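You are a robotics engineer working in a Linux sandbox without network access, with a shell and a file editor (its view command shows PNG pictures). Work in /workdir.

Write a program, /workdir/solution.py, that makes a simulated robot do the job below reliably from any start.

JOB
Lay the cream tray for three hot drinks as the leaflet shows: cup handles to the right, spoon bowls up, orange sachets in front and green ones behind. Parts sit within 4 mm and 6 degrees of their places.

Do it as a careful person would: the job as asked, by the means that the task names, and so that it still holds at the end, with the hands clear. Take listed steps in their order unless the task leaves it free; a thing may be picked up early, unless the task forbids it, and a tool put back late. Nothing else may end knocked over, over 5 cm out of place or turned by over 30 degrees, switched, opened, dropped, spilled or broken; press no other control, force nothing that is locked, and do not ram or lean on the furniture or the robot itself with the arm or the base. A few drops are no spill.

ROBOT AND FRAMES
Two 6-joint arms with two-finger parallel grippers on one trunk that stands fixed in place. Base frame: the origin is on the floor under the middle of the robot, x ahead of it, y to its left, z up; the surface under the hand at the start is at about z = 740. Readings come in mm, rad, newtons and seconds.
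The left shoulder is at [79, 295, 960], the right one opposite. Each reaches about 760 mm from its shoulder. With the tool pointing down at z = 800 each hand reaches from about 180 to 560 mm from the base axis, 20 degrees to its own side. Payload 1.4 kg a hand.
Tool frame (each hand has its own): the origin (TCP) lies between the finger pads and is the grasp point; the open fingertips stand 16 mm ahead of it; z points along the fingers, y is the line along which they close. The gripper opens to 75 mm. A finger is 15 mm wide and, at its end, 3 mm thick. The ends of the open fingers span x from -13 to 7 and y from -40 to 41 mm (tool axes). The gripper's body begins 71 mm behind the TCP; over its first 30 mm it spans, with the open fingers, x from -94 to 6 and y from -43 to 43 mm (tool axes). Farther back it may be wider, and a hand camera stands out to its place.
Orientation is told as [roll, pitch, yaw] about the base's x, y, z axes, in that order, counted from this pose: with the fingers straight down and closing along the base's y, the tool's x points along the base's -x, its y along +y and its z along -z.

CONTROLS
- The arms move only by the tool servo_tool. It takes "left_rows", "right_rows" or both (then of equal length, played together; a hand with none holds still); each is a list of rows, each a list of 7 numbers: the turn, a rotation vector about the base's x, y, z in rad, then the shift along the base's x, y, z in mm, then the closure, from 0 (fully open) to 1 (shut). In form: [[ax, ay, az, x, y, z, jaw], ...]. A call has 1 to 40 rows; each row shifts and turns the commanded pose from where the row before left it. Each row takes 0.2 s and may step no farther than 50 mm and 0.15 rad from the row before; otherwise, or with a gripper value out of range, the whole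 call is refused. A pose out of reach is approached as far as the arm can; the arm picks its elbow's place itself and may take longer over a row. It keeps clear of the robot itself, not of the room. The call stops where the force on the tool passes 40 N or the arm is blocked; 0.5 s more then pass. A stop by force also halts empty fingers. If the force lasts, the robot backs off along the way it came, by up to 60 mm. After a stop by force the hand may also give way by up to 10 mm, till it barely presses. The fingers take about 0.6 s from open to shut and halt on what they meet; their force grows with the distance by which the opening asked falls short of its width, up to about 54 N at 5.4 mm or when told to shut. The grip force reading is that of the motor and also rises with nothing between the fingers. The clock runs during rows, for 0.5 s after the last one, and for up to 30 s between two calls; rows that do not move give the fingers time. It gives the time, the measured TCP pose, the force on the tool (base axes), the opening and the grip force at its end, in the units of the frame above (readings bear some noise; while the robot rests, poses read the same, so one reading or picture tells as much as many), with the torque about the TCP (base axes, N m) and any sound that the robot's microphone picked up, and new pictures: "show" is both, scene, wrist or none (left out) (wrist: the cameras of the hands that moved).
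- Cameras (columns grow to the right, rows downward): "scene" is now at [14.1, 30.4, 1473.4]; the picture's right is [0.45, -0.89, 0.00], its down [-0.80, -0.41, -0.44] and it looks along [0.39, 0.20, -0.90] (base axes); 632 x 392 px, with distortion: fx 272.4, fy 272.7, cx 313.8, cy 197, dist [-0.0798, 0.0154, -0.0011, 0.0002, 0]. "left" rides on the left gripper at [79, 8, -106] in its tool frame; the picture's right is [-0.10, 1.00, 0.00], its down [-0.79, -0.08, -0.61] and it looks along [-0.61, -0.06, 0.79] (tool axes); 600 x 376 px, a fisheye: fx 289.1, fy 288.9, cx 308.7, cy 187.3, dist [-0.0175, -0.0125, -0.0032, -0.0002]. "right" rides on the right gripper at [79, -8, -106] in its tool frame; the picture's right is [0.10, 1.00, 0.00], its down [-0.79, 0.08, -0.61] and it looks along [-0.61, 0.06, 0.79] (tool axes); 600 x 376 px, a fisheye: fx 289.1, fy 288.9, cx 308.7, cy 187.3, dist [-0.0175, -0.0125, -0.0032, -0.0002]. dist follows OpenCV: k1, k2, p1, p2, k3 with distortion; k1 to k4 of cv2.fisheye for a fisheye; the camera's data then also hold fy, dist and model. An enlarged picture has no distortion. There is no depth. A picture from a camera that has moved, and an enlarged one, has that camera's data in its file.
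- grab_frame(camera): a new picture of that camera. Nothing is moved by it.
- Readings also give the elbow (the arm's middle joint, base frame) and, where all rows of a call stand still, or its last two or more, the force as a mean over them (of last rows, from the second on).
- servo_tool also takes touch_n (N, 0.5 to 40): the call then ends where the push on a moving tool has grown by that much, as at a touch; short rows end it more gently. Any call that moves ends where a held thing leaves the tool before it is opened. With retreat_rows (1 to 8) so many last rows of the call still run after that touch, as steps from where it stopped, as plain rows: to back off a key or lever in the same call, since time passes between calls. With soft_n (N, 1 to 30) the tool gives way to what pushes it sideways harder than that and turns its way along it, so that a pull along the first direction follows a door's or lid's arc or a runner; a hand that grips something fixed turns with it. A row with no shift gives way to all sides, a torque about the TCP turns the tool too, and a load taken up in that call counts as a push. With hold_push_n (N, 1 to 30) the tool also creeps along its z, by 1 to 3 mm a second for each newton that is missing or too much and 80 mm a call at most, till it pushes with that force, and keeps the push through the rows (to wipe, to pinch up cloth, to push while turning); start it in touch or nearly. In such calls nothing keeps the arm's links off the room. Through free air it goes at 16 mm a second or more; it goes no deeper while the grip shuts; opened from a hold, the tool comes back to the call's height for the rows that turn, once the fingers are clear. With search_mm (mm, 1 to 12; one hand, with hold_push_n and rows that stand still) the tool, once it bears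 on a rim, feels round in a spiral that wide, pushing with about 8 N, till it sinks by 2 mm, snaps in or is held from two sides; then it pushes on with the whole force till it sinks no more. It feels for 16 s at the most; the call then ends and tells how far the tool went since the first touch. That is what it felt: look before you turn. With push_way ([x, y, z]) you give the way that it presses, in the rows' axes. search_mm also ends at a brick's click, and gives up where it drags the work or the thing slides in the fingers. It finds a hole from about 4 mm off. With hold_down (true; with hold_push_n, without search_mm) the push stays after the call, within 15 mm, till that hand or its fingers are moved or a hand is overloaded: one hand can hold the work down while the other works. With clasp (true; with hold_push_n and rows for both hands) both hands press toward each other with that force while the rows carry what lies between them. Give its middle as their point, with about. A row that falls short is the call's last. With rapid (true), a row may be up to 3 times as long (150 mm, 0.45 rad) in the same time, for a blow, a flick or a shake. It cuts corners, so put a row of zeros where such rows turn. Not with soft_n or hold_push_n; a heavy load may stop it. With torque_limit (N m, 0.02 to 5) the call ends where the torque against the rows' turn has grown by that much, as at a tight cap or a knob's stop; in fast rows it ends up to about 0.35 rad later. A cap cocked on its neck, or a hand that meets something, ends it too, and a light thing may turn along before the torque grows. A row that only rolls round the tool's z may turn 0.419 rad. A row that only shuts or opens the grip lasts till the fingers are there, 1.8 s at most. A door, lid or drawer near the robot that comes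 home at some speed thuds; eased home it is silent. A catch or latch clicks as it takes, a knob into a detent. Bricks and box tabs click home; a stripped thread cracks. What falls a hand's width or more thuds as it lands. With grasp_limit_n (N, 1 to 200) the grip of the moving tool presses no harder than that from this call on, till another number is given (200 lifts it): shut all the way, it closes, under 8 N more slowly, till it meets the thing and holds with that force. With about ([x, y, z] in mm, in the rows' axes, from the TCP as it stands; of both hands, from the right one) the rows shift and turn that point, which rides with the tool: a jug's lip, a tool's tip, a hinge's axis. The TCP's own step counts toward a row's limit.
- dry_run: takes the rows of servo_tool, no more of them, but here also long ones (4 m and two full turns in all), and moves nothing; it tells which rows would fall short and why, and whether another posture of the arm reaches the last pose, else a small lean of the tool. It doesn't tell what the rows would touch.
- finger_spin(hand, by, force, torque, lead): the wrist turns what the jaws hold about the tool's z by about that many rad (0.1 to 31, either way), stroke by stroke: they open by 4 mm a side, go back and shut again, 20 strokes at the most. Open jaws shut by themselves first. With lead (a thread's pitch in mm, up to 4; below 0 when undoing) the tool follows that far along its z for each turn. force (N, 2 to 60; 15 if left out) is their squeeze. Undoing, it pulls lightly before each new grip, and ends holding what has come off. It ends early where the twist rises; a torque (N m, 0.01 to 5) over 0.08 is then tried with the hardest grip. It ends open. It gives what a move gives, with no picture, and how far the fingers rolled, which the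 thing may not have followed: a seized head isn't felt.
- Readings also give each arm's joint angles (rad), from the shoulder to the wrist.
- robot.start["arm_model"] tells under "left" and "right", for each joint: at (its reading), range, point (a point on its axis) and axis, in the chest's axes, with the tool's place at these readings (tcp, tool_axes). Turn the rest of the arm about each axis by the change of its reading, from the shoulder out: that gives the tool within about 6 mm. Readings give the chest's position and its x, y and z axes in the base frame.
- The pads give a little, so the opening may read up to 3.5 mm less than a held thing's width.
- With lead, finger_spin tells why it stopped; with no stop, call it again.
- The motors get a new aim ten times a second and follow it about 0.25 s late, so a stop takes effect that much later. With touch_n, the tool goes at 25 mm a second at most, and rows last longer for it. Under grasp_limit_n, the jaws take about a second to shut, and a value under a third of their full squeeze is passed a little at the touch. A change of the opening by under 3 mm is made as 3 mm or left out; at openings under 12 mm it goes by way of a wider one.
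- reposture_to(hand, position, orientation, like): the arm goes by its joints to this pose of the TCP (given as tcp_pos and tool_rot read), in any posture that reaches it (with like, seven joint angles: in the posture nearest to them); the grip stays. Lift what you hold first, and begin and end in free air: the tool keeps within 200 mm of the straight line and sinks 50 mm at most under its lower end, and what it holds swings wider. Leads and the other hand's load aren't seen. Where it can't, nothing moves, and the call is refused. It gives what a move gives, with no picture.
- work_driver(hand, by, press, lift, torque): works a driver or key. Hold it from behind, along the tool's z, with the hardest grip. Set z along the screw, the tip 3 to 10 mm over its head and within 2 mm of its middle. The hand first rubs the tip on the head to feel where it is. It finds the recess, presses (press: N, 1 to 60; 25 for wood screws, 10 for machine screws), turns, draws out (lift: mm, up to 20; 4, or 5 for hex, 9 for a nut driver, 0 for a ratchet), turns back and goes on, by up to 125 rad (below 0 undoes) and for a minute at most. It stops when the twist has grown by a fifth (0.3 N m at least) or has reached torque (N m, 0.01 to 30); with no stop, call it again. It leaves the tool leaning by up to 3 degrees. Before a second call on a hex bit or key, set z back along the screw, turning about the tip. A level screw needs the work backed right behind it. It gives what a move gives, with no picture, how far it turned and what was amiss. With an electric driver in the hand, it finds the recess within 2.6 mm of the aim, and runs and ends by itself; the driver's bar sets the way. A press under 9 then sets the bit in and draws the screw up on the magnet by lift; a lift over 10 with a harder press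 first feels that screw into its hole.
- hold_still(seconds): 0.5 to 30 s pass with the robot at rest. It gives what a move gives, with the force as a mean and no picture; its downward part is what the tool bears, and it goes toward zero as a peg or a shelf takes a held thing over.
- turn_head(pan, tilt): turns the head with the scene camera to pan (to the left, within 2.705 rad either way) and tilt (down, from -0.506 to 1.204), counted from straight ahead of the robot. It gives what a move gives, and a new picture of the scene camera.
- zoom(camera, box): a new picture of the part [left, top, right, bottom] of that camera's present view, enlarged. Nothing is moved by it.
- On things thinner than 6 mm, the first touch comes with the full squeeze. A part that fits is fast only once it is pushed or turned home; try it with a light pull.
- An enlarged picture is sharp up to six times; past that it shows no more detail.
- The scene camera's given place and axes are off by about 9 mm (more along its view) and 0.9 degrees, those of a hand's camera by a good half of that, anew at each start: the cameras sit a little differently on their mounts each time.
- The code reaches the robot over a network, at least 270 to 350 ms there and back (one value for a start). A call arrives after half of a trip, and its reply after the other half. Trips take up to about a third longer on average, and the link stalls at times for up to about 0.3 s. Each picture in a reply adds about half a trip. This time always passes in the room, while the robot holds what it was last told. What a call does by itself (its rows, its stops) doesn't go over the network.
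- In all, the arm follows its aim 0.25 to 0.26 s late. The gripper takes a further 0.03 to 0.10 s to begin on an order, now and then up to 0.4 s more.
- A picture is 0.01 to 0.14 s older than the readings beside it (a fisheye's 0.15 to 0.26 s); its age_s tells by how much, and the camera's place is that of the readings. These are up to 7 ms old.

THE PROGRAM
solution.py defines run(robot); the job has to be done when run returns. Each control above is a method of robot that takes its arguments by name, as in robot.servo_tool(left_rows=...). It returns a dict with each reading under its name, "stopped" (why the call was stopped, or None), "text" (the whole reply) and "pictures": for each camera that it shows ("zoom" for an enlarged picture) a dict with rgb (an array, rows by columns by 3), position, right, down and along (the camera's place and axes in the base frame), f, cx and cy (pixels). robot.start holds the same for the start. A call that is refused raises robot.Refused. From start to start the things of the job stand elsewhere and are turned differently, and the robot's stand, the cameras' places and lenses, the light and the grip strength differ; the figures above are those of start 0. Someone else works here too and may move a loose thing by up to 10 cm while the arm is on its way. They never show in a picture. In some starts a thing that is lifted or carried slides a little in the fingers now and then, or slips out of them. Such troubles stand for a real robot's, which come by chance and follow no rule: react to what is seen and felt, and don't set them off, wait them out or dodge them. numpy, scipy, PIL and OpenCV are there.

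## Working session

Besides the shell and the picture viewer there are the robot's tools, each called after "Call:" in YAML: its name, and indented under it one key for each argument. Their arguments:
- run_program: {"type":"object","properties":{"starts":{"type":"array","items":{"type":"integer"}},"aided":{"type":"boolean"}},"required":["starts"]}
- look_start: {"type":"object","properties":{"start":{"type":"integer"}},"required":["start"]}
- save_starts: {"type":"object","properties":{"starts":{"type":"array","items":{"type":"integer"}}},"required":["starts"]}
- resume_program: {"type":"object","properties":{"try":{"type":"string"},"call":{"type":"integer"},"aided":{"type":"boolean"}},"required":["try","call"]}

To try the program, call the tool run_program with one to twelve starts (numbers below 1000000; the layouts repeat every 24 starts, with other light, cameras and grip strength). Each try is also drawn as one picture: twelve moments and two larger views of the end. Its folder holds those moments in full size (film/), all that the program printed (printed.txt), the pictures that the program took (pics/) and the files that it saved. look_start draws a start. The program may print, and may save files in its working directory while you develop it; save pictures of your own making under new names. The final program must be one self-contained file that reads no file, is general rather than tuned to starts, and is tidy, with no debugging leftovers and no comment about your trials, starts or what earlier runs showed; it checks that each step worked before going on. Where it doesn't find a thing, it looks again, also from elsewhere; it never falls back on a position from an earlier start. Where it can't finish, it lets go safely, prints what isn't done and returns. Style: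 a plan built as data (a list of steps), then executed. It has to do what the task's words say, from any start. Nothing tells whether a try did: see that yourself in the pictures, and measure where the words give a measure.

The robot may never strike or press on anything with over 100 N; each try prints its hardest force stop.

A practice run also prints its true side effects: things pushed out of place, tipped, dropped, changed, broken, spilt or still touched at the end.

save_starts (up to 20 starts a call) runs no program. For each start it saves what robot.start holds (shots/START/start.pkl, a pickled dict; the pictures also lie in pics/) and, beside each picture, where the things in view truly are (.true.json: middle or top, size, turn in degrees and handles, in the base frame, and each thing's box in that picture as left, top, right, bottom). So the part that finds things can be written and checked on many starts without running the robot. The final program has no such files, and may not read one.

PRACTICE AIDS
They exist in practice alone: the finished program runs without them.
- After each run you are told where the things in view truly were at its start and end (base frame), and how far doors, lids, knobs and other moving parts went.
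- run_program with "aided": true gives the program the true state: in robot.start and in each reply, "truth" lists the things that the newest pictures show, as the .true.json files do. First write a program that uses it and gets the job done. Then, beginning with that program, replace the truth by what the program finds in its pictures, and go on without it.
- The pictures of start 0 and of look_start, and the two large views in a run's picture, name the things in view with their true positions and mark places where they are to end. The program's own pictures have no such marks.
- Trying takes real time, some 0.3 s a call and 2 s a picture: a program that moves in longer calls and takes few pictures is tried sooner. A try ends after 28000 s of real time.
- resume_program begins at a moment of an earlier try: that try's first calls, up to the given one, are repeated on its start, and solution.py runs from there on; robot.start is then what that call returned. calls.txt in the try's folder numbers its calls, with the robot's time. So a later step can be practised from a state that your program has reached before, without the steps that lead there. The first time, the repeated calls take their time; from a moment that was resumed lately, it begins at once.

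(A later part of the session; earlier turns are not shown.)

```bash
cd /workdir; cat src/g_skills.py src/h_run.py
```

```text
# ------------------------------------------------------------------ taking and leaving things

VIEWPOINTS = (((0, 0), 0, 0), ((0, 0), 10, -60), ((0, -40), 0, 60), ((0, 60), 25, 30), ((20, -60), 25, -20), ((0, 0), 35, 60))
CLOSE_VIEWPOINTS = ((12, 90, 15), (12, -90, 15), (22, 60, 10), (22, -60, 10), (12, 90, 0), (12, -90, 0), (5, 0, 0), (35, 0, 10))
LOOKOUTS = list(product((300, 520), (-380, -130, 160, 420, 680)))


class Hands:
    """The skills. Each checks its own outcome and raises Trouble if that is not as planned."""

    def __init__(self, world):
        self.world, self.planner = world, Planner(world)

    def travel(self, arm, q, margin=ROOMY):
        arm.swing(self.planner.way(arm, q, margin))

    def park(self, arm):
        """Take an empty hand out of the head camera's way."""
        if not arm.parked and not arm.held:
            self.travel(arm, PARKED[arm.name])

    def view_from_above(self, arm, point, lean, roll, distance=300, steeper=0, margin=ROOMY):
        """Take the hand to where its camera sees the point, and return the picture; None if there is no such place."""
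        heading = np.arctan2(point[1] - 300 * arm.side, point[0] - 60) / DEG
        tool = turn(Z, heading) @ turn(Y, -lean) @ pinch(roll, -steeper)
        camera = tool @ arm.mount
        sight = camera[:3, :3] @ [0, -np.sin(15 * DEG), np.cos(15 * DEG)]
        tools = np.array([pose(point - distance * (share * sight - up * Z) - camera[:3, 3]) @ tool
                          for share in (1, 1.13, 1.26) for up in (0, 0.13)])
        clear = self.planner.gauge(arm, 0.15 * distance)(tools) >= ROOMY
        tools = tools[np.isfinite(strain(arm.angles(tools))) & clear]
        if len(tools):
            self.travel(arm, arm.angles(tools[0]), margin)
            return self.world.hand_view(arm)
        return None

    def calibrate(self, arm):
        """Look at the tray from several postures, to learn where the hand truly is."""
        looks = 0
        for (x, y), lean, roll in VIEWPOINTS:
            point = apply(self.world.tray.pose, (x, y + 45 * (arm.side - 1), 0))
            view = self.view_from_above(arm, point, lean, roll, margin=ROOMY + 25 * (looks < 2))
            if view and self.world.look_at_fingers(view) and not self.world.look(arm, view=view):
                self.world.balance(view)
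                looks += 1
        self.park(arm)
        if looks < 2:
            raise Trouble(f"the {arm.name} hand does not see the tray")

    def look_about(self, thing):
        """Look for a lost thing with the hands' cameras, nearest to where it was first."""
        for roll, spot in product((0, -60, 60), sorted(LOOKOUTS, key=lambda spot: norm(spot - thing.last[:2, 3]))):
            arm = self.world.arms[int(spot[1] < 0)]
            if thing.lost and not arm.held:
                self.park(self.world.other(arm))
                view = self.view_from_above(arm, np.array([*spot, MAT]), 5, roll, margin=ROOMY + 25)
                if view:
                    self.world.search(thing, [view], np.add(spot, [[-150, -190], [150, 190]]))
        for arm in self.world.arms:
            self.park(arm)

    def inspect(self, thing):
        """Measure a thing, and what stands in it, with two more pictures from close above."""
        arm, views = self.world.arms[int(thing.middle[1] < 0)], []
        point, steeper = (thing.middle, -25) if thing.fallen else (thing.middle + 45 * Z, 0)
        for lean, roll, steep in CLOSE_VIEWPOINTS:
            with suppress(NoWay):
                view = len(views) < 2 and self.view_from_above(arm, point, lean, roll, 185, steep + steeper)
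                if view and not self.world.look(arm, view=view):
                    views.append(self.world.zoom(point, 80 + 30 * thing.fallen, view))
        self.park(arm)
        self.world.measure(thing, views)

    def watch(self, arm, things=(), near=None, both=False, strict=True):
        """Look with the hand's camera, or with the head's too; what stands near a point helps to place the hand."""
        world = self.world
        near = things[0].middle if near is None else near
        others = [t for t in world.things if t not in (*things, arm.held, world.tray) and t.shape is not LEAFLET]
        helpers = sorted((t for t in others if norm(t.middle - near) < 170), key=lambda t: norm(t.middle - near))[:5]
        missed = world.look(arm, things, helpers, [world.zoom(near, 165)] if both else [])
        if missed and strict:
            raise Trouble(f"the {missed[0].name} is not where it should be")

    def approach(self, arm, thing, grasp, style, both=False, rotation=None):
        """Bring the open fingers round the thing, looking on the way. They are turned as it is, unless told how."""
        shape, arm.clasp = thing.shape, thing.shape.clasp(grasp)

        def target(distance):
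            tool = lifted(thing.pose @ grasp, thing.pose[:3, 3], 0, style)
            return backed_off(arm.clasp.way_in, tool if rotation is None else pose(tool[:3, 3], rotation), distance, style)
        things = [thing, *([thing.support] if thing.support not in (None, self.world.tray) else [])]
        arm.open_to(arm.clasp.gap)
        self.travel(arm, arm.angles(target(shape.depth + HOVER)))
        self.watch(arm, things, both=True)
        arm.step(target(shape.depth + 14))
        self.watch(arm, things, both=both)
        note("  approach", arm.miss(target(shape.depth + 14)))
        arm.creep(target, shape.depth + 14, shape.depth + 3, 6)
        arm.settle(target(shape.depth + 3), within=1.5)
        arm.creep(target, shape.depth + 3, 0, 7)
        self.watch(arm, things)
        arm.settle(target(0), within=0.9)
        note("  at", arm.miss(target(0)), arm.force)

    def take(self, arm, thing, grasp):
        """Shut the fingers; they turn and centre the thing between them."""
        arm.squeeze(thing.shape.squeeze)
        note("  width", arm.width)
        if not max(arm.clasp.width - 4.5, 0.4) < arm.width < arm.clasp.width + 4:
            raise Trouble(f"the {arm.name} hand did not get the {thing.name}")
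        if thing.shape.flat and thing.shape.across(grasp):      # held by its edges, it keeps its twist
            grasp = turn(Z, yaw_of(inverse(thing.pose) @ arm.tool @ inverse(grasp))) @ grasp
        slip = difference(inverse(arm.tool) @ thing.pose @ grasp, np.eye(4)) * SLIDING
        thing.put(thing.pose, thing.shape.play)
        arm.held, arm.held_width = thing, arm.width
        arm.grip = arm.first_grip = nudged(np.eye(4), slip) @ inverse(grasp)
        arm.update()

    def pick(self, arm, thing, grasp):
        costs = self.planner.taking(arm, thing, grasp[None])[..., 0]
        i, k = np.unravel_index(costs.argmin(), costs.shape)
        shape, lift = thing.shape, thing.lift
        style, twist = shape.styles[i], turn(Z, shape.twists[k])
        self.approach(arm, thing, twist @ grasp, style, rotation=(thing.pose @ grasp)[:3, :3] if thing.fallen else None)
        if thing.fallen and shape.flat:     # the fingertips go right down to what it lies on
            arm.follow([shift(z=-7) @ arm.command], 3)
            note("  pressed", arm.miss(thing.pose @ grasp), arm.force)
        thing.pose = lifted(thing.pose @ twist, thing.pose[:3, 3], 0, style)
        self.take(arm, thing, grasp)
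        foot = thing.pose[:3, 3]
        start, clear = leaned(arm.tool, foot, -style.lean()), min(lift, 55 if shape.slim else 40)
        for low, high, stride in ((0, clear, 10), (clear, lift, 26))[:1 + (clear < lift)]:
            arm.creep(lambda height: lifted(start, foot, height, style), low, high, stride, arm.grip[:3, 3])
        self.watch(arm, near=thing.middle)

    def hand_over(self, giver, place):
        """Pass the held thing to the other hand, which is returned."""
        thing, taker = giver.held, self.world.other(giver)
        onward = self.planner.leaving(taker, thing, place, thing.shape.grasps).min((0, 1))
        cost, chosen, meeting = self.planner.meeting(giver, inverse(giver.grip), taker, thing, onward)
        note("  meeting", cost)
        if not np.isfinite(cost):
            raise Trouble(f"the hands cannot pass the {thing.name}")
        grasp = thing.shape.grasps[chosen]
        self.travel(giver, giver.angles(meeting @ inverse(giver.grip)))
        self.watch(giver, near=thing.middle, both=True)
        thing.put(thing.pose, (2, 2, 2, 1, 1, 1))
        giver.held = None
        try:
            self.approach(taker, thing, grasp, thing.shape.styles[0], both=True)
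            self.take(taker, thing, grasp)
        finally:
            giver.held = thing
        self.release(giver)
        self.watch(taker, near=thing.middle, both=True)
        with suppress(NoWay):       # if the taker is in the way, the giver waits where it is
            self.park(giver)
        return taker

    def put(self, arm, place, anyhow=False):
        """Set the held thing down at the place; `anyhow`, also if it cannot be seen or does not go in."""
        thing, shape, foot = arm.held, arm.held.shape, arm.grip[:3, 3]
        costs = self.planner.leaving(arm, thing, place, inverse(arm.grip)[None])[..., 0]
        note("  put cost", costs.min(), costs.min(1))
        if not np.isfinite(costs.min()):
            raise Trouble(f"the {thing.name} cannot be put down with this grip")
        i, chosen = np.unravel_index(costs.argmin(), costs.shape)
        style, high, low, edge = shape.styles[i], place.rim + 16, place.rim + 7, place.rim + 2.5

        def target(height):
            seat = shift(shape.slant * style.lean()) @ place.poses()[chosen]
            return lifted(seat @ inverse(arm.grip), seat[:3, 3], height, style)

        def miss(height):
            return arm.miss(target(height), arm.grip[:3, 3])

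        def watch(height, things=(), both=True):
            self.watch(arm, things, thing.middle, both, not anyhow)
            note("  lower", height, miss(height), arm.force, place)

        def line_up():
            arm.step(target(high + 4))
            arm.step(target(high))
            arm.creep(target, high, low, 5, foot)
            watch(low)
            if norm(miss(low)[3:]) > 2.0:
                arm.step(target(low))
            arm.creep(target, low, edge, 3, foot)
            arm.settle(target(edge), foot)
            note("  at rim", miss(edge))

        def descend():
            marks = np.linspace(edge, 3, int(place.rim / 6) + 2)
            for upper, lower in zip(marks, marks[1:]):
                arm.creep(target, upper, lower, 6, foot, (0.4, 0.4, 0.3))
                if miss(lower)[2] < (-4 if arm.force[2] > 5 else -12):
                    return
            if shape.flat:
                arm.settle(target(3), foot)
            if not shape.slim:      # pressing on a slim thing would swing its foot aside
                arm.creep(target, 3, -2, 6, foot, (0.4, 0.4, 0))
        self.travel(arm, arm.angles(target(place.lift)))
        watch(place.lift, [place.support] * (place.support is not self.world.tray))
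        for last in (False, False, True):
            line_up()
            descend()
            watch(0, both=False)
            down = -miss(0)[2] < max(2.2, place.rim / 3)
            true = shape.slim or norm(miss(0)[:2]) < 2.2 and (shape.flat or place.error(thing)[1] < 3.2)
            if down and (true or last) or anyhow and last:
                break
            arm.creep(target, -miss(0)[2], high, 12, foot)
        else:
            raise Trouble(f"the {thing.name} does not go down into its place")
        self.leave(arm, place, style)

    def adjust(self, arm, thing, grasp, place, style):
        """Set a thing right where it stands: the shutting fingers straighten a flat one, and the hand turns any other."""
        if thing.shape.flat:
            self.approach(arm, thing, grasp, style, rotation=(place.nearest(thing.pose) @ grasp)[:3, :3])
            thing.pose = place.nearest(thing.pose)
            arm.step(thing.pose @ grasp)
            arm.settle(thing.pose @ grasp, within=0.5)
            note("  pinch", arm.miss(thing.pose @ grasp))
            self.take(arm, thing, grasp)
        else:
            self.approach(arm, thing, grasp, style)
            self.take(arm, thing, inverse(thing.pose) @ arm.tool)
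            for last in (False, False, False, True):
                self.watch(arm, near=thing.middle)
                target = place.nearest(thing.pose) @ inverse(arm.grip)
                miss = arm.miss(target, arm.grip[:3, 3])
                note("  turn", miss, arm.force, place)
                if last or norm(miss[:2]) < 0.8 and norm(miss[3:]) < 1.3:
                    break
                if norm(miss[3:]) > 1.0:
                    arm.step(target)
                arm.settle(target, arm.grip[:3, 3])
        self.leave(arm, place, style)

    def leave(self, arm, place, style):
        """Let go of the held thing at the place, and see how it stands."""
        thing = arm.held
        self.release(arm, style)
        place.receive(thing)
        self.watch(arm, [thing], both=True)
        place.seat(thing)
        note("placed", place, thing)

    def let_down(self, arm):
        """The last resort: lower the held thing until it bears on something, and let it go."""
        thing = arm.held
        height = apply(thing.pose, thing.shape.skin)[:, 2].min() - TABLE
        with suppress(Trouble):
            arm.follow([shift(z=-height) @ arm.command], 5, touch_n=12)
        if arm.held:
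            self.release(arm)

    def release(self, arm, style=None):
        """Open the fingers and back them off: straight, if the arm reaches."""
        shape, start = arm.held.shape, raised(arm.tool, arm.held.shape.rise)
        arm.held = None
        arm.open_to(arm.clasp.gap, shape.rise)
        straight = [distance for distance in shape.depth + np.arange(4, HOVER + 1, 4)
                    if strain(arm.angles(backed_off(arm.clasp.way_out, start, distance, shape.styles[0]))) < 5]
        style = shape.styles[0] if straight or not style else style
        arm.creep(lambda distance: backed_off(arm.clasp.way_out, start, distance, style), 0,
                  max(straight, default=shape.depth + HOVER), 9)
        note("  released", max(straight, default=0) - shape.depth)

    def withdraw(self, arm, shape):
        """Get the hand, with what it holds, out of a tight spot."""
        arm.play_rows([])
        if arm.parked:
            return
        if not arm.held and arm.closure == 1:
            arm.open_to(arm.clasp.gap)
        start, distances, options = arm.tool, np.arange(0, 111, 5.0), []

        def target(distance, style):
            if arm.held:
                return lifted(start, apply(start, arm.grip[:3, 3]), distance, style)
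            return backed_off(arm.clasp.way_out if arm.clasp else -Z, start, distance, style)
        for i, style in enumerate(shape.styles[:2]):
            tools = np.array([target(distance, style) for distance in distances])
            gaps = self.planner.gauge(arm)(tools)
< truncated lines 289-299 >
...                     # and those that will do in the end
MOST_MOVES = 9


@dataclass(eq=False)
class Step:
    """Bring a thing of this name to a pose in the frame of its support."""
    name: str
    support: str
    pose: np.ndarray
    rim: float
    lift: float = 35.0
    period: float = 0.0
    aim: tuple = FINE


def make_plan():
    def on_tray(xy):
        return shift(*xy, TRAY.FLOOR)
    slots, drinks = slot_places(*TRAY.RACK), ("blue", "green", "red")
    rows = ("orange", "orange", "purple", "purple", "green", "green")

    def cutlery(aim):
        yield Step("holder", "tray", on_tray(TRAY.HOLDER_RING), 6.2, period=120, aim=aim)
        for tube in HOLDER.TUBES:
            yield Step("spoon", "holder", tube @ shift(z=HOLDER.FLOOR), HOLDER.TUBE_TOP - HOLDER.FLOOR, HOLDER.wall, 360)
    return [*(Step(rows[i] + " sachet", "tray", on_tray(slots[i]), 33.4, 92, 360) for i in (5, 3, 1, 4, 2, 0)),
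            *cutlery(ROUGH),        # the spoons push the holder about as they go in,
            *cutlery(FINEST),       # so it is set right when all are in
            *(Step(colour + " jar", "tray", on_tray(ring), 6.1) for colour, ring in TRAY.JAR_RINGS.items()),
            *(Step(colour + " lid", colour + " jar", shift(z=JAR.HEIGHT - LID.SEAT), LID.SEAT) for colour in TRAY.JAR_RINGS),
            *(Step(colour + " saucer", "tray", on_tray(TRAY.SAUCER_RINGS[colour]), 2.1) for colour in drinks),
            *(Step(colour + " cup", colour + " saucer", upright(0, 0, SAUCER.WELL, -90), 2.7, 40, 360) for colour in drinks[::-1])]


INVENTORY = [("box", FULL_BOX, WHITE), ("stand", STAND, ANY),
             *((f"{colour} {kind}", shape, COLOURS[colour]) for kind, shape in (("cup", CUP), ("saucer", SAUCER))
               for colour in ("red", "green", "blue")),
             ("holder", HOLDER, BLACK),
             *((f"{colour} {kind}", shape, COLOURS[colour]) for kind, shape in (("jar", JAR), ("lid", LID))
               for colour in ("yellow", "white"))]


class Job:
    """Works through a plan, always at the first step that the table does not show to be done."""

    def __init__(self, robot, plan):
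        self.plan, self.arms = plan, [Arm(robot, "left"), Arm(robot, "right")]
        self.world = World(robot, self.arms)
        self.hands, self.moves, self.placings = Hands(self.world), Counter(), Counter()
        self.measured = []      # the things that have been measured since the last move
        self.troubles = (Trouble, robot.Refused, ValueError)

    def named(self, name):
        return [thing for thing in self.world.things if thing.name == name and not thing.lost]

    def survey(self):
        """Find everything with the head's camera, calibrate the hands, and look with them for what is still missing."""
        world = self.world
        for arm in self.arms:
            arm.swing([PARKED[arm.name]])
        world.find_tray()
        world.find_plate()
        world.search(world.expect("leaflet", LEAFLET, ANY), [world.zoom(apply(world.tray.pose, [250, 0, 110]), 400)],
                     world.tray.pose[:2, 3] + [[120, -100], [300, 100]])
        views = world.overview()
        for entry in INVENTORY:
            world.search(world.expect(*entry), views, fallen=False)
            self.unpack()
        for arm in self.arms:
            self.hands.calibrate(arm)

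    def unpack(self):
        """Add the sachets and the spoons once the box and the stand are found."""
        for box in self.named("box"):
            if box.shape is FULL_BOX:
                self.world.find_sachets(box)
        for stand in self.named("stand"):
            if not any(thing.shape is SPOON for thing in self.world.things):
                self.world.find_spoons(stand)

    def review(self):
        """Check that everything is where it is believed to be, and look for whatever is not."""
        world, views = self.world, self.world.overview()
        things = sorted((thing for thing in world.things if thing.shape is not LEAFLET), key=lambda thing: thing.level)
        for thing in things:
            if thing.lost or thing in [arm.held for arm in self.arms]:
                continue
            agreement = world.agreement(views, thing)
            if agreement < BORNE_OUT:
                agreement = world.agreement([world.close_up(thing)], thing)
            if agreement < BORNE_OUT:
                note("MOVED", thing.name, agreement)
                before = thing.local, thing.covariance, thing.support
                thing.lose()
                if not self.find(thing, views, max(BORNE_OUT, agreement + 0.2)) and agreement > 0.35:
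                    thing.local, thing.covariance, thing.support = before
        for thing in things:
            if thing.lost and not thing.support and not self.find(thing, views):
                self.hands.look_about(thing)
        self.unpack()

    def find(self, thing, views, least=BORNE_OUT):
        """Look for a lost thing: in the places near where it was, then round that spot, then everywhere."""
        world, spot = self.world, thing.last[:2, 3]
        places = [place for place in self.nests(thing) if norm(place.poses()[0][:2, 3] - spot) < 80]
        quality, T, support = world.search_at(thing, places)
        near = np.clip(spot + [[-150], [150]], *WORK_AREA)
        if quality > 0.8 or not world.search(thing, [world.zoom(np.r_[spot, MAT], 230)], near, max(least, quality)):
            if quality > least + 0.08:
                thing.put(T, SEEN_FROM_AFAR, support)
            else:
                world.search(thing, views, WORK_AREA, least)
        note("FOUND", thing.name, not thing.lost, thing.pose[:3, 3], tilt_of(thing.pose), thing.last[:3, 3])
        return not thing.lost

    def place(self, step):
        """The step's place, turned as the tray is as far as its support allows; None if that is not known."""
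        for support in self.named(step.support):
            twist, period = yaw_of(self.world.tray.pose) - yaw_of(support.pose), support.shape.period
            local = turn(Z, twist - wrap(twist, period) if period else twist) @ step.pose
            return Place(support, local, step.rim, step.lift, step.period)
        return None

    def nests(self, thing):
        """The free places in which a thing of this shape can stand."""
        tray, kind = self.world.tray, thing.name.split()[-1]
        places = [self.place(step) for step in self.plan if step.name.endswith(kind)]
        if thing.shape is SACHET:
            places += [Place(box, shift(x, y, BOX.FLOOR), 33.8, SACHET.lift, 360)
                       for box in self.named("box") for x, y in slot_places(0, 0)]
        elif thing.shape is SPOON:
            places = [replace(place, period=30) for place in places if place]
            places += [Place(stand, shift(x, 0, STAND.FLOOR), 41.5, SPOON.lift, 30)
                       for stand in self.named("stand") for x in STAND.HOLES]
        elif thing.shape is CUP:
            places = [replace(place, period=45) for place in places if place]
        elif thing.shape.tips:
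            places += [Place(tray, shift(*ring, TRAY.FLOOR), 2.1) for ring in TRAY.SAUCER_RINGS.values()]
        others = [other for other in self.world.things if other.shape.tips and other is not thing]
        return [place for place in places if place and all(
            other is place.support or norm(other.pose[:3, 3] - place.poses()[0][:3, 3]) > 15 for other in others)]

    def occupant(self, step):
        place = self.place(step)
        return next((thing for thing in self.named(step.name) if place and place.holds(thing)), None)

    def error(self, step):
        """By how many mm and degrees the step's thing is off: on its support, and at last also on the tray."""
        thing, place = self.occupant(step), self.place(step)
        if thing is None:
            return np.full(2, np.inf)
        on_tray = [Place(self.world.tray, below.pose @ step.pose, period=step.period)
                   for below in self.plan[:self.plan.index(step)] if below.name == step.support and below.aim is not ROUGH]
        return np.max([each.error(thing) for each in (place, *on_tray)], axis=0)

    def is_done(self, step):
        riders = self.world.load(self.occupant(step))[1:]
        worth_refining = self.placings[step] < 2 and all(rider.shape.slim for rider in riders)
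        return np.all(self.error(step) < np.maximum(step.aim, 0 if worth_refining else ALLOWED))

    def next_step(self):
        """The first step that is not done; one that is only not exact is passed over when it has had its moves."""
        for step in self.plan:
            thing = self.occupant(step)
            if self.is_done(step) or thing and self.moves[step] >= MOST_MOVES:
                continue
            if thing and thing not in self.measured:
                self.measure(thing)
            if not self.is_done(step):
                return step
        return None

    def measure(self, thing):
        """Measure a thing that has been placed, along with a loose thing that carries it."""
        thing = thing.support if thing.support and thing.support.shape.tips else thing
        load = self.world.load(thing)
        closely = thing.fallen or load[-1].shape.slim and len(load) > 1
        if not (closely and self.attempt(self.hands.inspect, thing)):
            self.world.measure(thing)
        self.measured += load

    def next_move(self, step, place):
        taken = [self.occupant(other) for other in self.plan]
        things = [self.occupant(step)] if self.occupant(step) else [t for t in self.named(step.name) if t not in taken]
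        if not place or not things:
            raise Trouble(f"the {step.name if place else step.support} cannot be found")
        moves, planner = [], self.hands.planner
        for thing in [thing for thing in things if thing.fallen] or things:
            if thing.fallen:
                self.measure(thing)
            loaded = len(self.world.load(thing)) > 1
            if isinstance(thing.shape, Holder):
                thing.shape = FULL_HOLDER if loaded else HOLDER
            nearly_right = place.holds(thing) and place.error(thing)[1] < 18
            if thing.shape.adjustable and nearly_right and (loaded or self.moves[step] % 3):
                moves += [planner.adjustment(arm, thing, place) for arm in self.arms]
                if np.isfinite(min(moves).cost):
                    break
            stations = [nest for nest in self.nests(thing) if not nest.holds(thing)]
            if thing.shape is SPOON:
                stations = [replace(place, period=30)] + [nest for nest in stations if thing.fallen and nest.support.shape is STAND]
            moves.append(planner.route(thing, place, stations))
        move = min(moves)
        if not np.isfinite(move.cost):
            if not move.thing.support:
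                move.thing.lose()
                self.hands.look_about(move.thing)
            raise Trouble(f"there is no way to bring the {step.name} to its place")
        note("route", move.thing.name, round(move.cost, 1), move.arm.name, move.goal is place, "A" if move.in_place else move.passed)
        return move

    def carry_out(self, step):
        """Make one move toward a step."""
        hands, place = self.hands, self.place(step)
        move = self.next_move(step, place)
        thing, self.measured = move.thing, []
        origin = next((nest for nest in self.nests(thing) if nest.holds(thing)), None) or Place(
            self.world.tray, inverse(self.world.tray.pose) @ thing.pose, 0.0, thing.lift, 360 if thing.fallen else 15)
        try:
            if move.in_place:
                hands.adjust(move.arm, thing, move.grasp, place, move.in_place)
            else:
                hands.pick(move.arm, thing, move.grasp)
                hands.put(hands.hand_over(move.arm, move.goal) if move.passed else move.arm, move.goal)
            self.placings[step] += move.goal is place
            for arm in self.arms:
                hands.park(arm)
            self.measure(thing)
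            if move.goal is place and not self.is_done(step):
                hands.planner.failures.append(move)
        except self.troubles as trouble:
            note("TROUBLE", trouble)
            hands.planner.failures.append(move)
            self.recover(thing, move.goal, origin)

    def attempt(self, action, *arguments):
        """Whether the action runs without trouble."""
        try:
            action(*arguments)
        except self.troubles as trouble:
            note("TROUBLE again", trouble)
            return False
        return True

    def get_clear(self, shape):
        """Draw both hands back and park the empty ones. Returns the arm that still holds something, if one does."""
        for _ in range(3):
            for arm in sorted(self.arms, key=lambda arm: bool(arm.held)):
                self.attempt(self.hands.withdraw, arm, shape)
            if all([self.attempt(self.hands.park, arm) for arm in self.arms]):
                break
        return next((arm for arm in self.arms if arm.held), None)

    def recover(self, thing, goal, origin):
        """Get the hands clear. If one still holds the thing, look about, and put it at its goal or else anywhere safe."""
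        arm = self.get_clear(thing.shape)
        if arm:
            self.attempt(self.review)
        for place, anyhow in ((goal, False), (origin, False), *((nest, True) for nest in [origin, *self.nests(thing)])):
            if arm and not place.support.lost:
                self.attempt(self.hands.put, arm, place, anyhow)
                arm = self.get_clear(thing.shape)
        if arm:
            self.attempt(self.hands.let_down, arm)
            self.get_clear(thing.shape)
        if thing.support:
            self.measure(thing)
        elif not thing.lost:
            thing.lose()

    def work(self):
        self.survey()
        while True:
            self.review()
            step = self.next_step()
            if step is None:
                for thing in filter(None, map(self.occupant, self.plan)):
                    if thing not in self.measured:
                        self.measure(thing)
                step = self.next_step()
            if step is None or self.moves[step] >= MOST_MOVES:
                return
            self.moves[step] += 1
            note("=====", step.name, self.moves[step])
            if not self.attempt(self.carry_out, step):
                self.moves[step] += MOST_MOVES // 3


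def run(robot):
    job = Job(robot, make_plan())
    note("job", job)
    try:
        job.work()
    except job.troubles as trouble:
        note("TROUBLE final", trouble)
        print("Stopped:", trouble)
    for step in {(step.name, step.pose.tobytes()): step for step in job.plan}.values():
        if not (job.world.tray and np.all(job.error(step) <= (4.0, 6.0))):
            print("Not done:", step.name, "on the", step.support)
    note("end", job)
```

```bash
cd /workdir; tail -12 src/g_skills.py; head -12 src/h_run.py; cat src/f_plan.py
```

```text
        def target(distance, style):
            if arm.held:
                return lifted(start, apply(start, arm.grip[:3, 3]), distance, style)
            return backed_off(arm.clasp.way_out if arm.clasp else -Z, start, distance, style)
        for i, style in enumerate(shape.styles[:2]):
            tools = np.array([target(distance, style) for distance in distances])
            gaps = self.planner.gauge(arm)(tools)
            usable = np.isfinite(strain(arm.angles(tools))) & (gaps > min(gaps[0], 0) - 6 - 20 * bool(arm.held))
            merits = np.minimum(gaps, 15) - np.abs(distances - 50) / 20 - i
            options += [(merits[k], distances[k], i) for k in range(len(distances)) if usable[1:k + 1].all()]
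        _, distance, i = max(options)
        arm.creep(lambda d: target(d, shape.styles[i]), 0, distance, 10, gain=(0.3, 0.3, 0))


# ------------------------------------------------------------------ the job

ROUGH, FINE, FINEST = (6.5, 12.0), (3.0, 4.5), (1.6, 2.5)      # mm and degrees that are aimed at
ALLOWED = (3.8, 5.7)                                            # and those that will do in the end
MOST_MOVES = 9


@dataclass(eq=False)
class Step:
    """Bring a thing of this name to a pose in the frame of its support."""

# ------------------------------------------------------------------ choosing grasps and ways

TRUNK = drum(70, 860, 1600, -20, 0)
HOVER, ROOMY = 24.0, 20.0
MEETING_SPOTS = [(x, y, MAT + z) for x in (340, 400) for y in (-90, -30, 30, 90) for z in (170, 230)]
MEETING_TURNS = Rotation.from_euler("ZYZ", list(product(range(0, 360, 20), range(10, 100, 20), range(0, 360, 20))),
                                    degrees=True).as_matrix()


@dataclass(eq=False)
class Place:
    """Where a thing is to stand: on what, at which pose in that one's frame, and under how high a rim."""
    support: Thing
    pose: np.ndarray
    rim: float = 0.0
    lift: float = 35.0      # how far above it the thing is clear of all that stands round it
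    period: float = 0.0     # the turn after which it is right again; 0 if any turn is

    def poses(self):
        return self.support.pose @ self.pose @ np.array([turn(Z, yaw) for yaw in np.arange(0, 360, self.period or 15.0)])

    def nearest(self, T):
        """The one of its poses that is turned most like this one."""
        return min(self.poses(), key=lambda seat: norm(difference(seat, T)[3:]))

    def error(self, thing):
        """By how many mm and degrees the thing is off."""
        T = inverse(self.support.pose @ self.pose) @ thing.pose
        twist = abs(wrap(yaw_of(T), self.period)) if self.period else 0.0
        return norm(apply(T, thing.shape.middle) - thing.shape.middle), float(np.hypot(tilt_of(T), twist))

    def holds(self, thing):
        """Whether the thing stands here, however badly."""
        return self.error(thing)[0] < 14

    def receive(self, thing):
        """A thing that is let go here comes to stand at a known height, unless it hangs on the rim."""
        frame = self.support.pose @ self.pose
        T = inverse(frame) @ thing.pose
        if thing.shape.flat:
            thing.put(frame @ turn(Z, yaw_of(T)), (1.5, 1.5, 0.3, 3, 3, 3), self.support)
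        else:
            thing.put(thing.pose, (1.5, 1.5, 1.5, 2, 2, 2), self.support)

    def seat(self, thing):
        """A thing that is seen to stand flat here is at a known height."""
        frame = self.support.pose @ self.pose
        T = inverse(frame) @ thing.pose
        if not thing.shape.flat and tilt_of(T) < 3 and abs(T[2, 3]) < 2.5:
            thing.put(frame @ upright(*T[:2, 3], 0, yaw_of(T)), (0.5, 0.5, 0.1, 0.1, 0.1, 2), self.support)


@dataclass(eq=False)
class Move:
    """One arm takes a thing with this grasp, and the thing goes to the goal, if need be through the other hand."""
    cost: float
    thing: Thing
    arm: Arm = None
    grasp: np.ndarray = None
    goal: Place = None
    passed: bool = False
    in_place: Style = None      # if the thing is only set right where it stands: how the hand comes and goes

    def __lt__(self, other):
        return self.cost < other.cost


class Room:
    """The solids and spheres that a moving arm has to keep clear of."""

    def __init__(self, solids, spheres=np.zeros((0, 4)), floor=MAT):
        self.solids, self.spheres, self.floor = solids, spheres, floor

    def clearance(self, spheres):
        """The least gap for each set of spheres (..., n, 4), up to ROOMY mm."""
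        flat = spheres.reshape(-1, 4)
        centres, gaps = flat[:, :3], np.minimum(flat[:, 2] - flat[:, 3] - self.floor, ROOMY)
        lows, highs = (centres - flat[:, 3:]).T.copy(), (centres + flat[:, 3:]).T.copy()
        for solid in self.solids:
            reach, near = np.abs(solid.frame[:3, :3]) @ solid.half + ROOMY, slice(None)
            for axis, middle in enumerate(solid.frame[:3, 3]):
                within = (lows[axis, near] < middle + reach[axis]) & (highs[axis, near] > middle - reach[axis])
                near = near[within] if axis else np.flatnonzero(within)
            gaps[near] = np.minimum(gaps[near], solid.distance(centres[near]) - flat[near, 3])
        if len(self.spheres):
            gaps = np.minimum(gaps, (cdist(centres, self.spheres[:, :3]) - self.spheres[:, 3]).min(1) - flat[:, 3])
        return gaps.reshape(spheres.shape[:-1]).min(-1)


def padded_hand(arm, width):
    """The hand's spheres, grown by what is doubtful about their places: more, the farther from the fingertips."""
    spheres = hand_spheres(width, arm.side)
    spheres[..., 3] += np.clip(-spheres[..., 2] / 25 - 0.5, 0, 4)
    return spheres


def padded_arm(arm, tools):
    return arm.chain.spheres(arm.chain.joints(tools))[..., 1:, :] + [0, 0, 0, 6]


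def strain(q):
    """The cost of postures: it grows toward the joints' limits, at last steeply, and is endless beyond them."""
    slack = np.minimum(q - LIMITS[:, 0], LIMITS[:, 1] - q)
    cost = sum(weight * np.maximum(1 - slack / zone, 0) ** 2
               for weight, zone in ((2.5, [.3, .3, .45, .19, .6, .33]), (14, [.1, .1, .16, .07, .1, .07]))).sum(-1)
    return np.where(slack.min(-1) > 0, cost, np.inf)


def crowding(gap):
    return np.where(gap > -1.5, (np.maximum(9 - gap, 0) / 3.2) ** 2 + 3 * np.maximum(2 - gap, 0) ** 2, np.inf)


def raised(tools, height):
    return shift(z=height) @ tools


def leaned(tools, pivots, degrees):
    return pose(pivots) @ turn(Y, -degrees) @ pose(-pivots) @ tools


def lifted(tools, foot, height, style):
    """The tools that have lifted a thing, in this style, off this point."""
    return raised(leaned(tools, foot, style.lean(height)), height)


def backed_off(way, tools, distance, style):
    """The tools moved back out of a grasp, in a direction that is given in their own axes."""
    return leaned(tools, apply(tools, FINGERTIP * Z), style.lean(distance) - style.lean()) + (
        tools @ pose(way * distance) - tools)


@cache
def beside(giver, grasp, taker, shape):
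    """The cost of each of the taker's grasps beside the giver's hand, whose grasp is given as a tuple."""
    grasp = np.reshape(grasp, (4, 4))
    room = Room([], moved_spheres(grasp, padded_hand(giver, shape.clasp(grasp).gap)), -np.inf)
    clasp = shape.clasp(shape.grasps)
    hands = moved_spheres(np.array([shape.grasps, shape.grasps @ pose(30 * clasp.way_in)]), padded_hand(taker, clasp.gap))
    return crowding(0.7 * room.clearance(hands).min(0) - 4) + shape.awkwardness(shape.grasps)


class Planner:
    def __init__(self, world):
        self.world, self.failures = world, []

    def room(self, but, floor=MAT, arm=None):
        return Room([TRUNK, *self.world.solids(but)], *([arm.spheres()] if arm else []), floor=floor)

    def costs(self, arm, shape, poses, grasps, lift, rise, rooms):
        """By the style, the pose and the grasp: the cost of lifting a thing so high and of the open hand's way.

        `rooms` hold what the hand has to keep clear of with the thing and without it.
        """
        tools, foot, depth = (poses[:, None] @ grasps).reshape(-1, 4, 4), poses[0, :3, 3], shape.depth
        _, first, index = np.unique(np.round(tools.reshape(-1, 16) + 0.0013, 2), axis=0, return_index=True, return_inverse=True)
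        tools, clasp = tools[first], shape.clasp(grasps[first % len(grasps)])
        costs = np.full((len(shape.styles), len(tools)), np.inf)
        for i, style in enumerate(shape.styles[:1 if tilt_of(poses[0]) > 50 else None]):
            holding = np.array([lifted(tools, foot, height, style) for height in np.linspace(0, lift, 4)])
            free = np.array([backed_off(clasp.way_in, raised(holding[0], rise), distance, style)
                             for distance in (0, depth / 2, depth, depth + HOVER)])
            cost = strain(arm.angles(np.vstack([holding, free]))).max(0) + style.cost
            cost += (np.arccos(np.clip(-tools[:, 2, 2], -1, 1)) / (35 * DEG)) ** 2
            usable = np.flatnonzero(cost < costs.min(0))
            if len(usable):
                gaps = [rooms[0].clearance(moved_spheres(holding[:, usable], padded_hand(arm, clasp.width[usable]))),
                        rooms[1].clearance(moved_spheres(free[:, usable], padded_hand(arm, clasp.gap[usable]))),
                        rooms[0].clearance(padded_arm(arm, holding[::3, usable]))]
                costs[i, usable] = cost[usable] + crowding(np.vstack(gaps).min(0))
        return costs[:, index.ravel()].reshape(len(costs), len(poses), len(grasps))

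    def taking(self, arm, thing, grasps):
        """Costs by the style, the twist and the grasp."""
        shape, T = thing.shape, thing.pose
        floor = min(MAT, apply(T, shape.skin)[:, 2].min() + 18 * np.sin(tilt_of(T) * DEG) * (not thing.fallen))
        twists = np.array(shape.twists[:None if tilt_of(T) < 8 else 1])[:, None]
        twisting = np.where(shape.turnable(grasps) | (twists == 0), (twists / 20) ** 2, np.inf)
        rooms = self.room(self.world.load(thing), floor), self.room([thing], floor)
        poses = T @ np.array([turn(Z, twist) for twist in twists])
        return self.costs(arm, shape, poses, grasps, thing.lift, 0.0, rooms) + twisting

    def leaving(self, arm, thing, place, grasps):
        """Costs by the style, the place's turn and the grasp."""
        room = self.room(self.world.load(thing))
        return self.costs(arm, thing.shape, place.poses(), grasps, place.lift, thing.shape.rise, (room, room))

    def reluctance(self, arm, thing, grasps):
        """The cost of grasps that are awkward, or like one with which a move of this thing went wrong."""
        return thing.shape.awkwardness(grasps) + sum(
            3 * np.exp(4 * (np.trace(grasps[:, :3, :3] @ move.grasp[:3, :3].T, axis1=1, axis2=2) - 3))
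            for move in self.failures if move.arm is arm and move.thing is thing)

    def adjustment(self, arm, thing, place):
        """The arm's best move that sets a thing right where it stands."""
        shape, rooms = thing.shape, (self.room(self.world.load(thing)), self.room([thing]))
        seat, grasps = place.nearest(thing.pose), shape.grasps
        poses, lift = (seat[None], 0) if shape.flat else (np.array([seat, thing.pose]), shape.depth)
        costs = self.costs(arm, shape, poses, grasps, lift, 0, rooms).max(1) + self.reluctance(arm, thing, grasps)
        if shape.flat:      # a pinch mends nothing that lies in the fingers' plane, and one on the edges no twist
            miss, closing = difference(seat @ pose(shape.middle), thing.pose @ pose(shape.middle)), (seat @ grasps)[:, :3, 1]
            left = np.linalg.norm([*np.cross(closing, miss[:3]).T, closing @ miss[3:] / 1.5, grasps[:, 1, 1] * miss[5]], axis=0)
            costs += np.where(left < 3.2, left ** 2, np.inf)
        costs = costs[[not style.lean() for style in shape.styles]]
        i, k = np.unravel_index(costs.argmin(), costs.shape)
        return Move(costs[i, k], thing, arm, grasps[k], place, in_place=shape.styles[i])

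    def route(self, thing, place, stations):
        """The next move: straight to the place if that goes well, else to a station or through the other hand."""
        arms, shape, grasps = self.world.arms, thing.shape, thing.grasps
        passable, usual = shape.slim or shape.flat and thing.fallen, len(shape.grasps)
        first = np.array([self.taking(arm, thing, grasps).min((0, 1)) + self.reluctance(arm, thing, grasps) for arm in arms])
        last = np.array([self.leaving(arm, thing, place, grasps).min((0, 1)) for arm in arms])
        goals, ends = [place], [last]
        for station in stations if (first + last).min() > 9 else ():
            there = np.full((len(station.poses()), *first.shape), np.inf)
            for i, usable in enumerate(np.isfinite(np.minimum(first, last)) | passable):
                if usable.any():
                    there[:, i, usable] = self.leaving(arms[i], thing, station, grasps[usable]).min(0)
            for k, costs in enumerate(there):
                turned = replace(station, pose=station.pose @ turn(Z, k * station.period), period=360)
                goals.append(turned if station.period else station)
                second = (costs + last + shape.awkwardness(grasps))[:, :usual].min()
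                ends.append(costs + (12 if shape.slim else 5) + min(second, 30 if thing.fallen else np.inf))
        ends = np.array(ends)
        goal, i, k = np.unravel_index((first + ends).argmin(), ends.shape)
        best = Move((first + ends).min(), thing, arms[i], grasps[k], goals[goal])
        for i, (giver, taker) in enumerate((arms, arms[::-1]) if passable and best.cost > 9 else ()):
            onward = ends[:, 1 - i, :usual]
            bounds = [(first[i, k] + (onward + beside(giver, tuple(grasps[k].flat), taker, shape)).min() + 4, k)
                      for k in np.flatnonzero(first[i] + onward.min() < best.cost)]
            for bound, k in sorted(bounds)[:8]:
                if bound < best.cost:
                    cost, j, _ = self.meeting(giver, grasps[k], taker, thing, onward.min(0))
                    best = min(best, Move(first[i, k] + cost + 4, thing, giver, grasps[k], goals[onward[:, j].argmin()], True))
        return best

    def meeting(self, giver, grasp, taker, thing, costs):
        """The cost, the number of the taker's grasp and the thing's pose in the air for the best way to pass it on."""
        shape, eye, room = thing.shape, self.world.scene.pose[:3, 3], self.room([thing])
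        costs = costs + beside(giver, tuple(grasp.flat), taker, shape)
        poses = np.array([pose(spot) @ pose(np.zeros((len(MEETING_TURNS), 3)), MEETING_TURNS) @ pose(-shape.middle)
                          for spot in MEETING_SPOTS]).reshape(-1, 4, 4)

        def effort(arm, grasp):
            tools = poses @ np.array([grasp, grasp @ pose(shape.clasp(grasp).way_in * (shape.depth + HOVER))])[:, None]
            return 0.5 * strain(arm.angles(tools)).max(0) + (1 + tools[0, :, 2, 2]) ** 2
        given = effort(giver, grasp) + 2 * (1 - np.abs((unit(eye - poses[:, :3, 3]) * poses[:, :3, 0]).sum(1)))
        poses, given = poses[np.isfinite(given)], given[np.isfinite(given)]
        best = np.inf, 0, None
        for k in np.argsort(costs)[:5]:
            total = costs[k] + given + effort(taker, shape.grasps[k])
            for i in np.argsort(total)[:40]:
                if total[i] < best[0]:
                    both = (giver, grasp), (taker, shape.grasps[k])
                    links = [padded_arm(arm, poses[i] @ g) for arm, g in both]
                    hands = [moved_spheres(poses[i] @ g, padded_hand(arm, shape.clasp(g).gap)) for arm, g in both]
                    if min(room.clearance(np.vstack(links + hands) + [0, 0, 0, 10]), Room([], hands[1]).clearance(links[0]),
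                           Room([], np.vstack([links[0], hands[0]])).clearance(links[1])) >= ROOMY:
                        hidden = shaded(apply(poses[i], shape.skin), eye, np.vstack(links + hands)).mean()
                        best = min(best, (total[i] + 3 * hidden, k, poses[i]), key=lambda b: b[0])
        return best

    def gauge(self, arm, margin=ROOMY):
        """A function that tells for tool poses how clear the arm is with what it holds, up to the margin."""
        load = self.world.load(arm.held)
        room = self.room(load, arm=self.world.other(arm))
        skins = [np.pad(apply(inverse(arm.tool) @ thing.pose, thing.shape.skin), ((0, 0), (0, 1))) for thing in load]
        hand = np.vstack([padded_hand(arm, arm.width), *skins]) + [0, 0, 0, margin - ROOMY]
        return lambda tools: np.minimum(room.clearance(moved_spheres(tools, hand)), room.clearance(padded_arm(arm, tools)))

    def way(self, arm, goal, margin=ROOMY):
        """Angles through which the arm can swing to these, clear of everything; a load is carried low."""
        gauge = self.gauge(arm, margin)

        def clearance(q):
            tools = arm.tool_at(q)
            return gauge(tools), tools[..., :3, 3]

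        nodes = np.array([arm.q, goal, *self.waypoints(arm, arm.q), *self.waypoints(arm, goal)])
        nodes = np.vstack([nodes[:2], nodes[2:][np.isfinite(strain(nodes[2:]))]])
        gaps, places = clearance(nodes)
        tolls = (ROOMY - gaps) / 2 + bool(arm.held) * np.maximum(places[:, 2] - places[:2, 2].max(), 0) / 100
        keep = (gaps >= min(ROOMY, max(gaps[:2].min() + 5, 10))) | (np.arange(len(nodes)) < 2)
        nodes, gaps, tolls = nodes[keep], gaps[keep], tolls[keep]
        lengths = cdist(nodes * [1, 1, 1, .5, .5, .3], nodes * [1, 1, 1, .5, .5, .3]) + 0.25

        def passable(i, j):
            q = nodes[i] + np.linspace(0, 1, int(14 * lengths[i, j]) + 5)[:, None] * (nodes[j] - nodes[i])
            gap, at = clearance(q)
            ends = [gaps[k] - 2 + 0.12 * np.linalg.norm(at - at[end], axis=1) for k, end in ((i, 0), (j, -1))]
            return (gap >= np.minimum(ROOMY - 2, np.minimum(*ends))).all()

        queue, reached = [(0.0, 0.0, [0])], set()
        while queue:
            _, length, path = heappop(queue)
            if path[-1] in reached or len(path) > 1 and not passable(*path[-2:]):
                continue
            if path[-1] == 1:
                return nodes[path[1:]]
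            reached.add(path[-1])
            for j in set(range(len(nodes))) - reached:
                further = length + lengths[path[-1], j] + (j != 1) * tolls[j]
                heappush(queue, (further + (j != 1) * lengths[j, 1], further, path + [j]))
        raise NoWay(f"no free way for the {arm.name} arm")

    @staticmethod
    def waypoints(arm, q):
        """Postures above, behind, before and beside this one."""
        tool = arm.tool_at(q)
        out = unit((tool[:3, 3] - [60, 300 * arm.side, 0]) * [1, 1, 0])
        poses = [pose(up * Z - back * out) @ tool for up, back in
                 ((25, 0), (50, 0), (90, 0), (140, 0), (40, 30), (80, 50), (130, 70), (180, 120), (110, -60), (0, 50))]
        poses += [tool @ shift(z=-back) for back in (40, 90)] + [shift(35) @ tool, shift(60, 0, 60) @ tool]
        high = [np.r_[q[0] + swerve, shoulder, elbow, wrist, yaw, q[5]] for swerve in (-0.4, 0, 0.4)
                for shoulder, elbow, wrist, yaw in ((.25, 1.55, 1.34, 1.57), (.45, 1.25, 1.3, 1.57), (.1, 1.6, .9, q[4]))]
        return [*arm.angles(np.array(poses)), *high]
```

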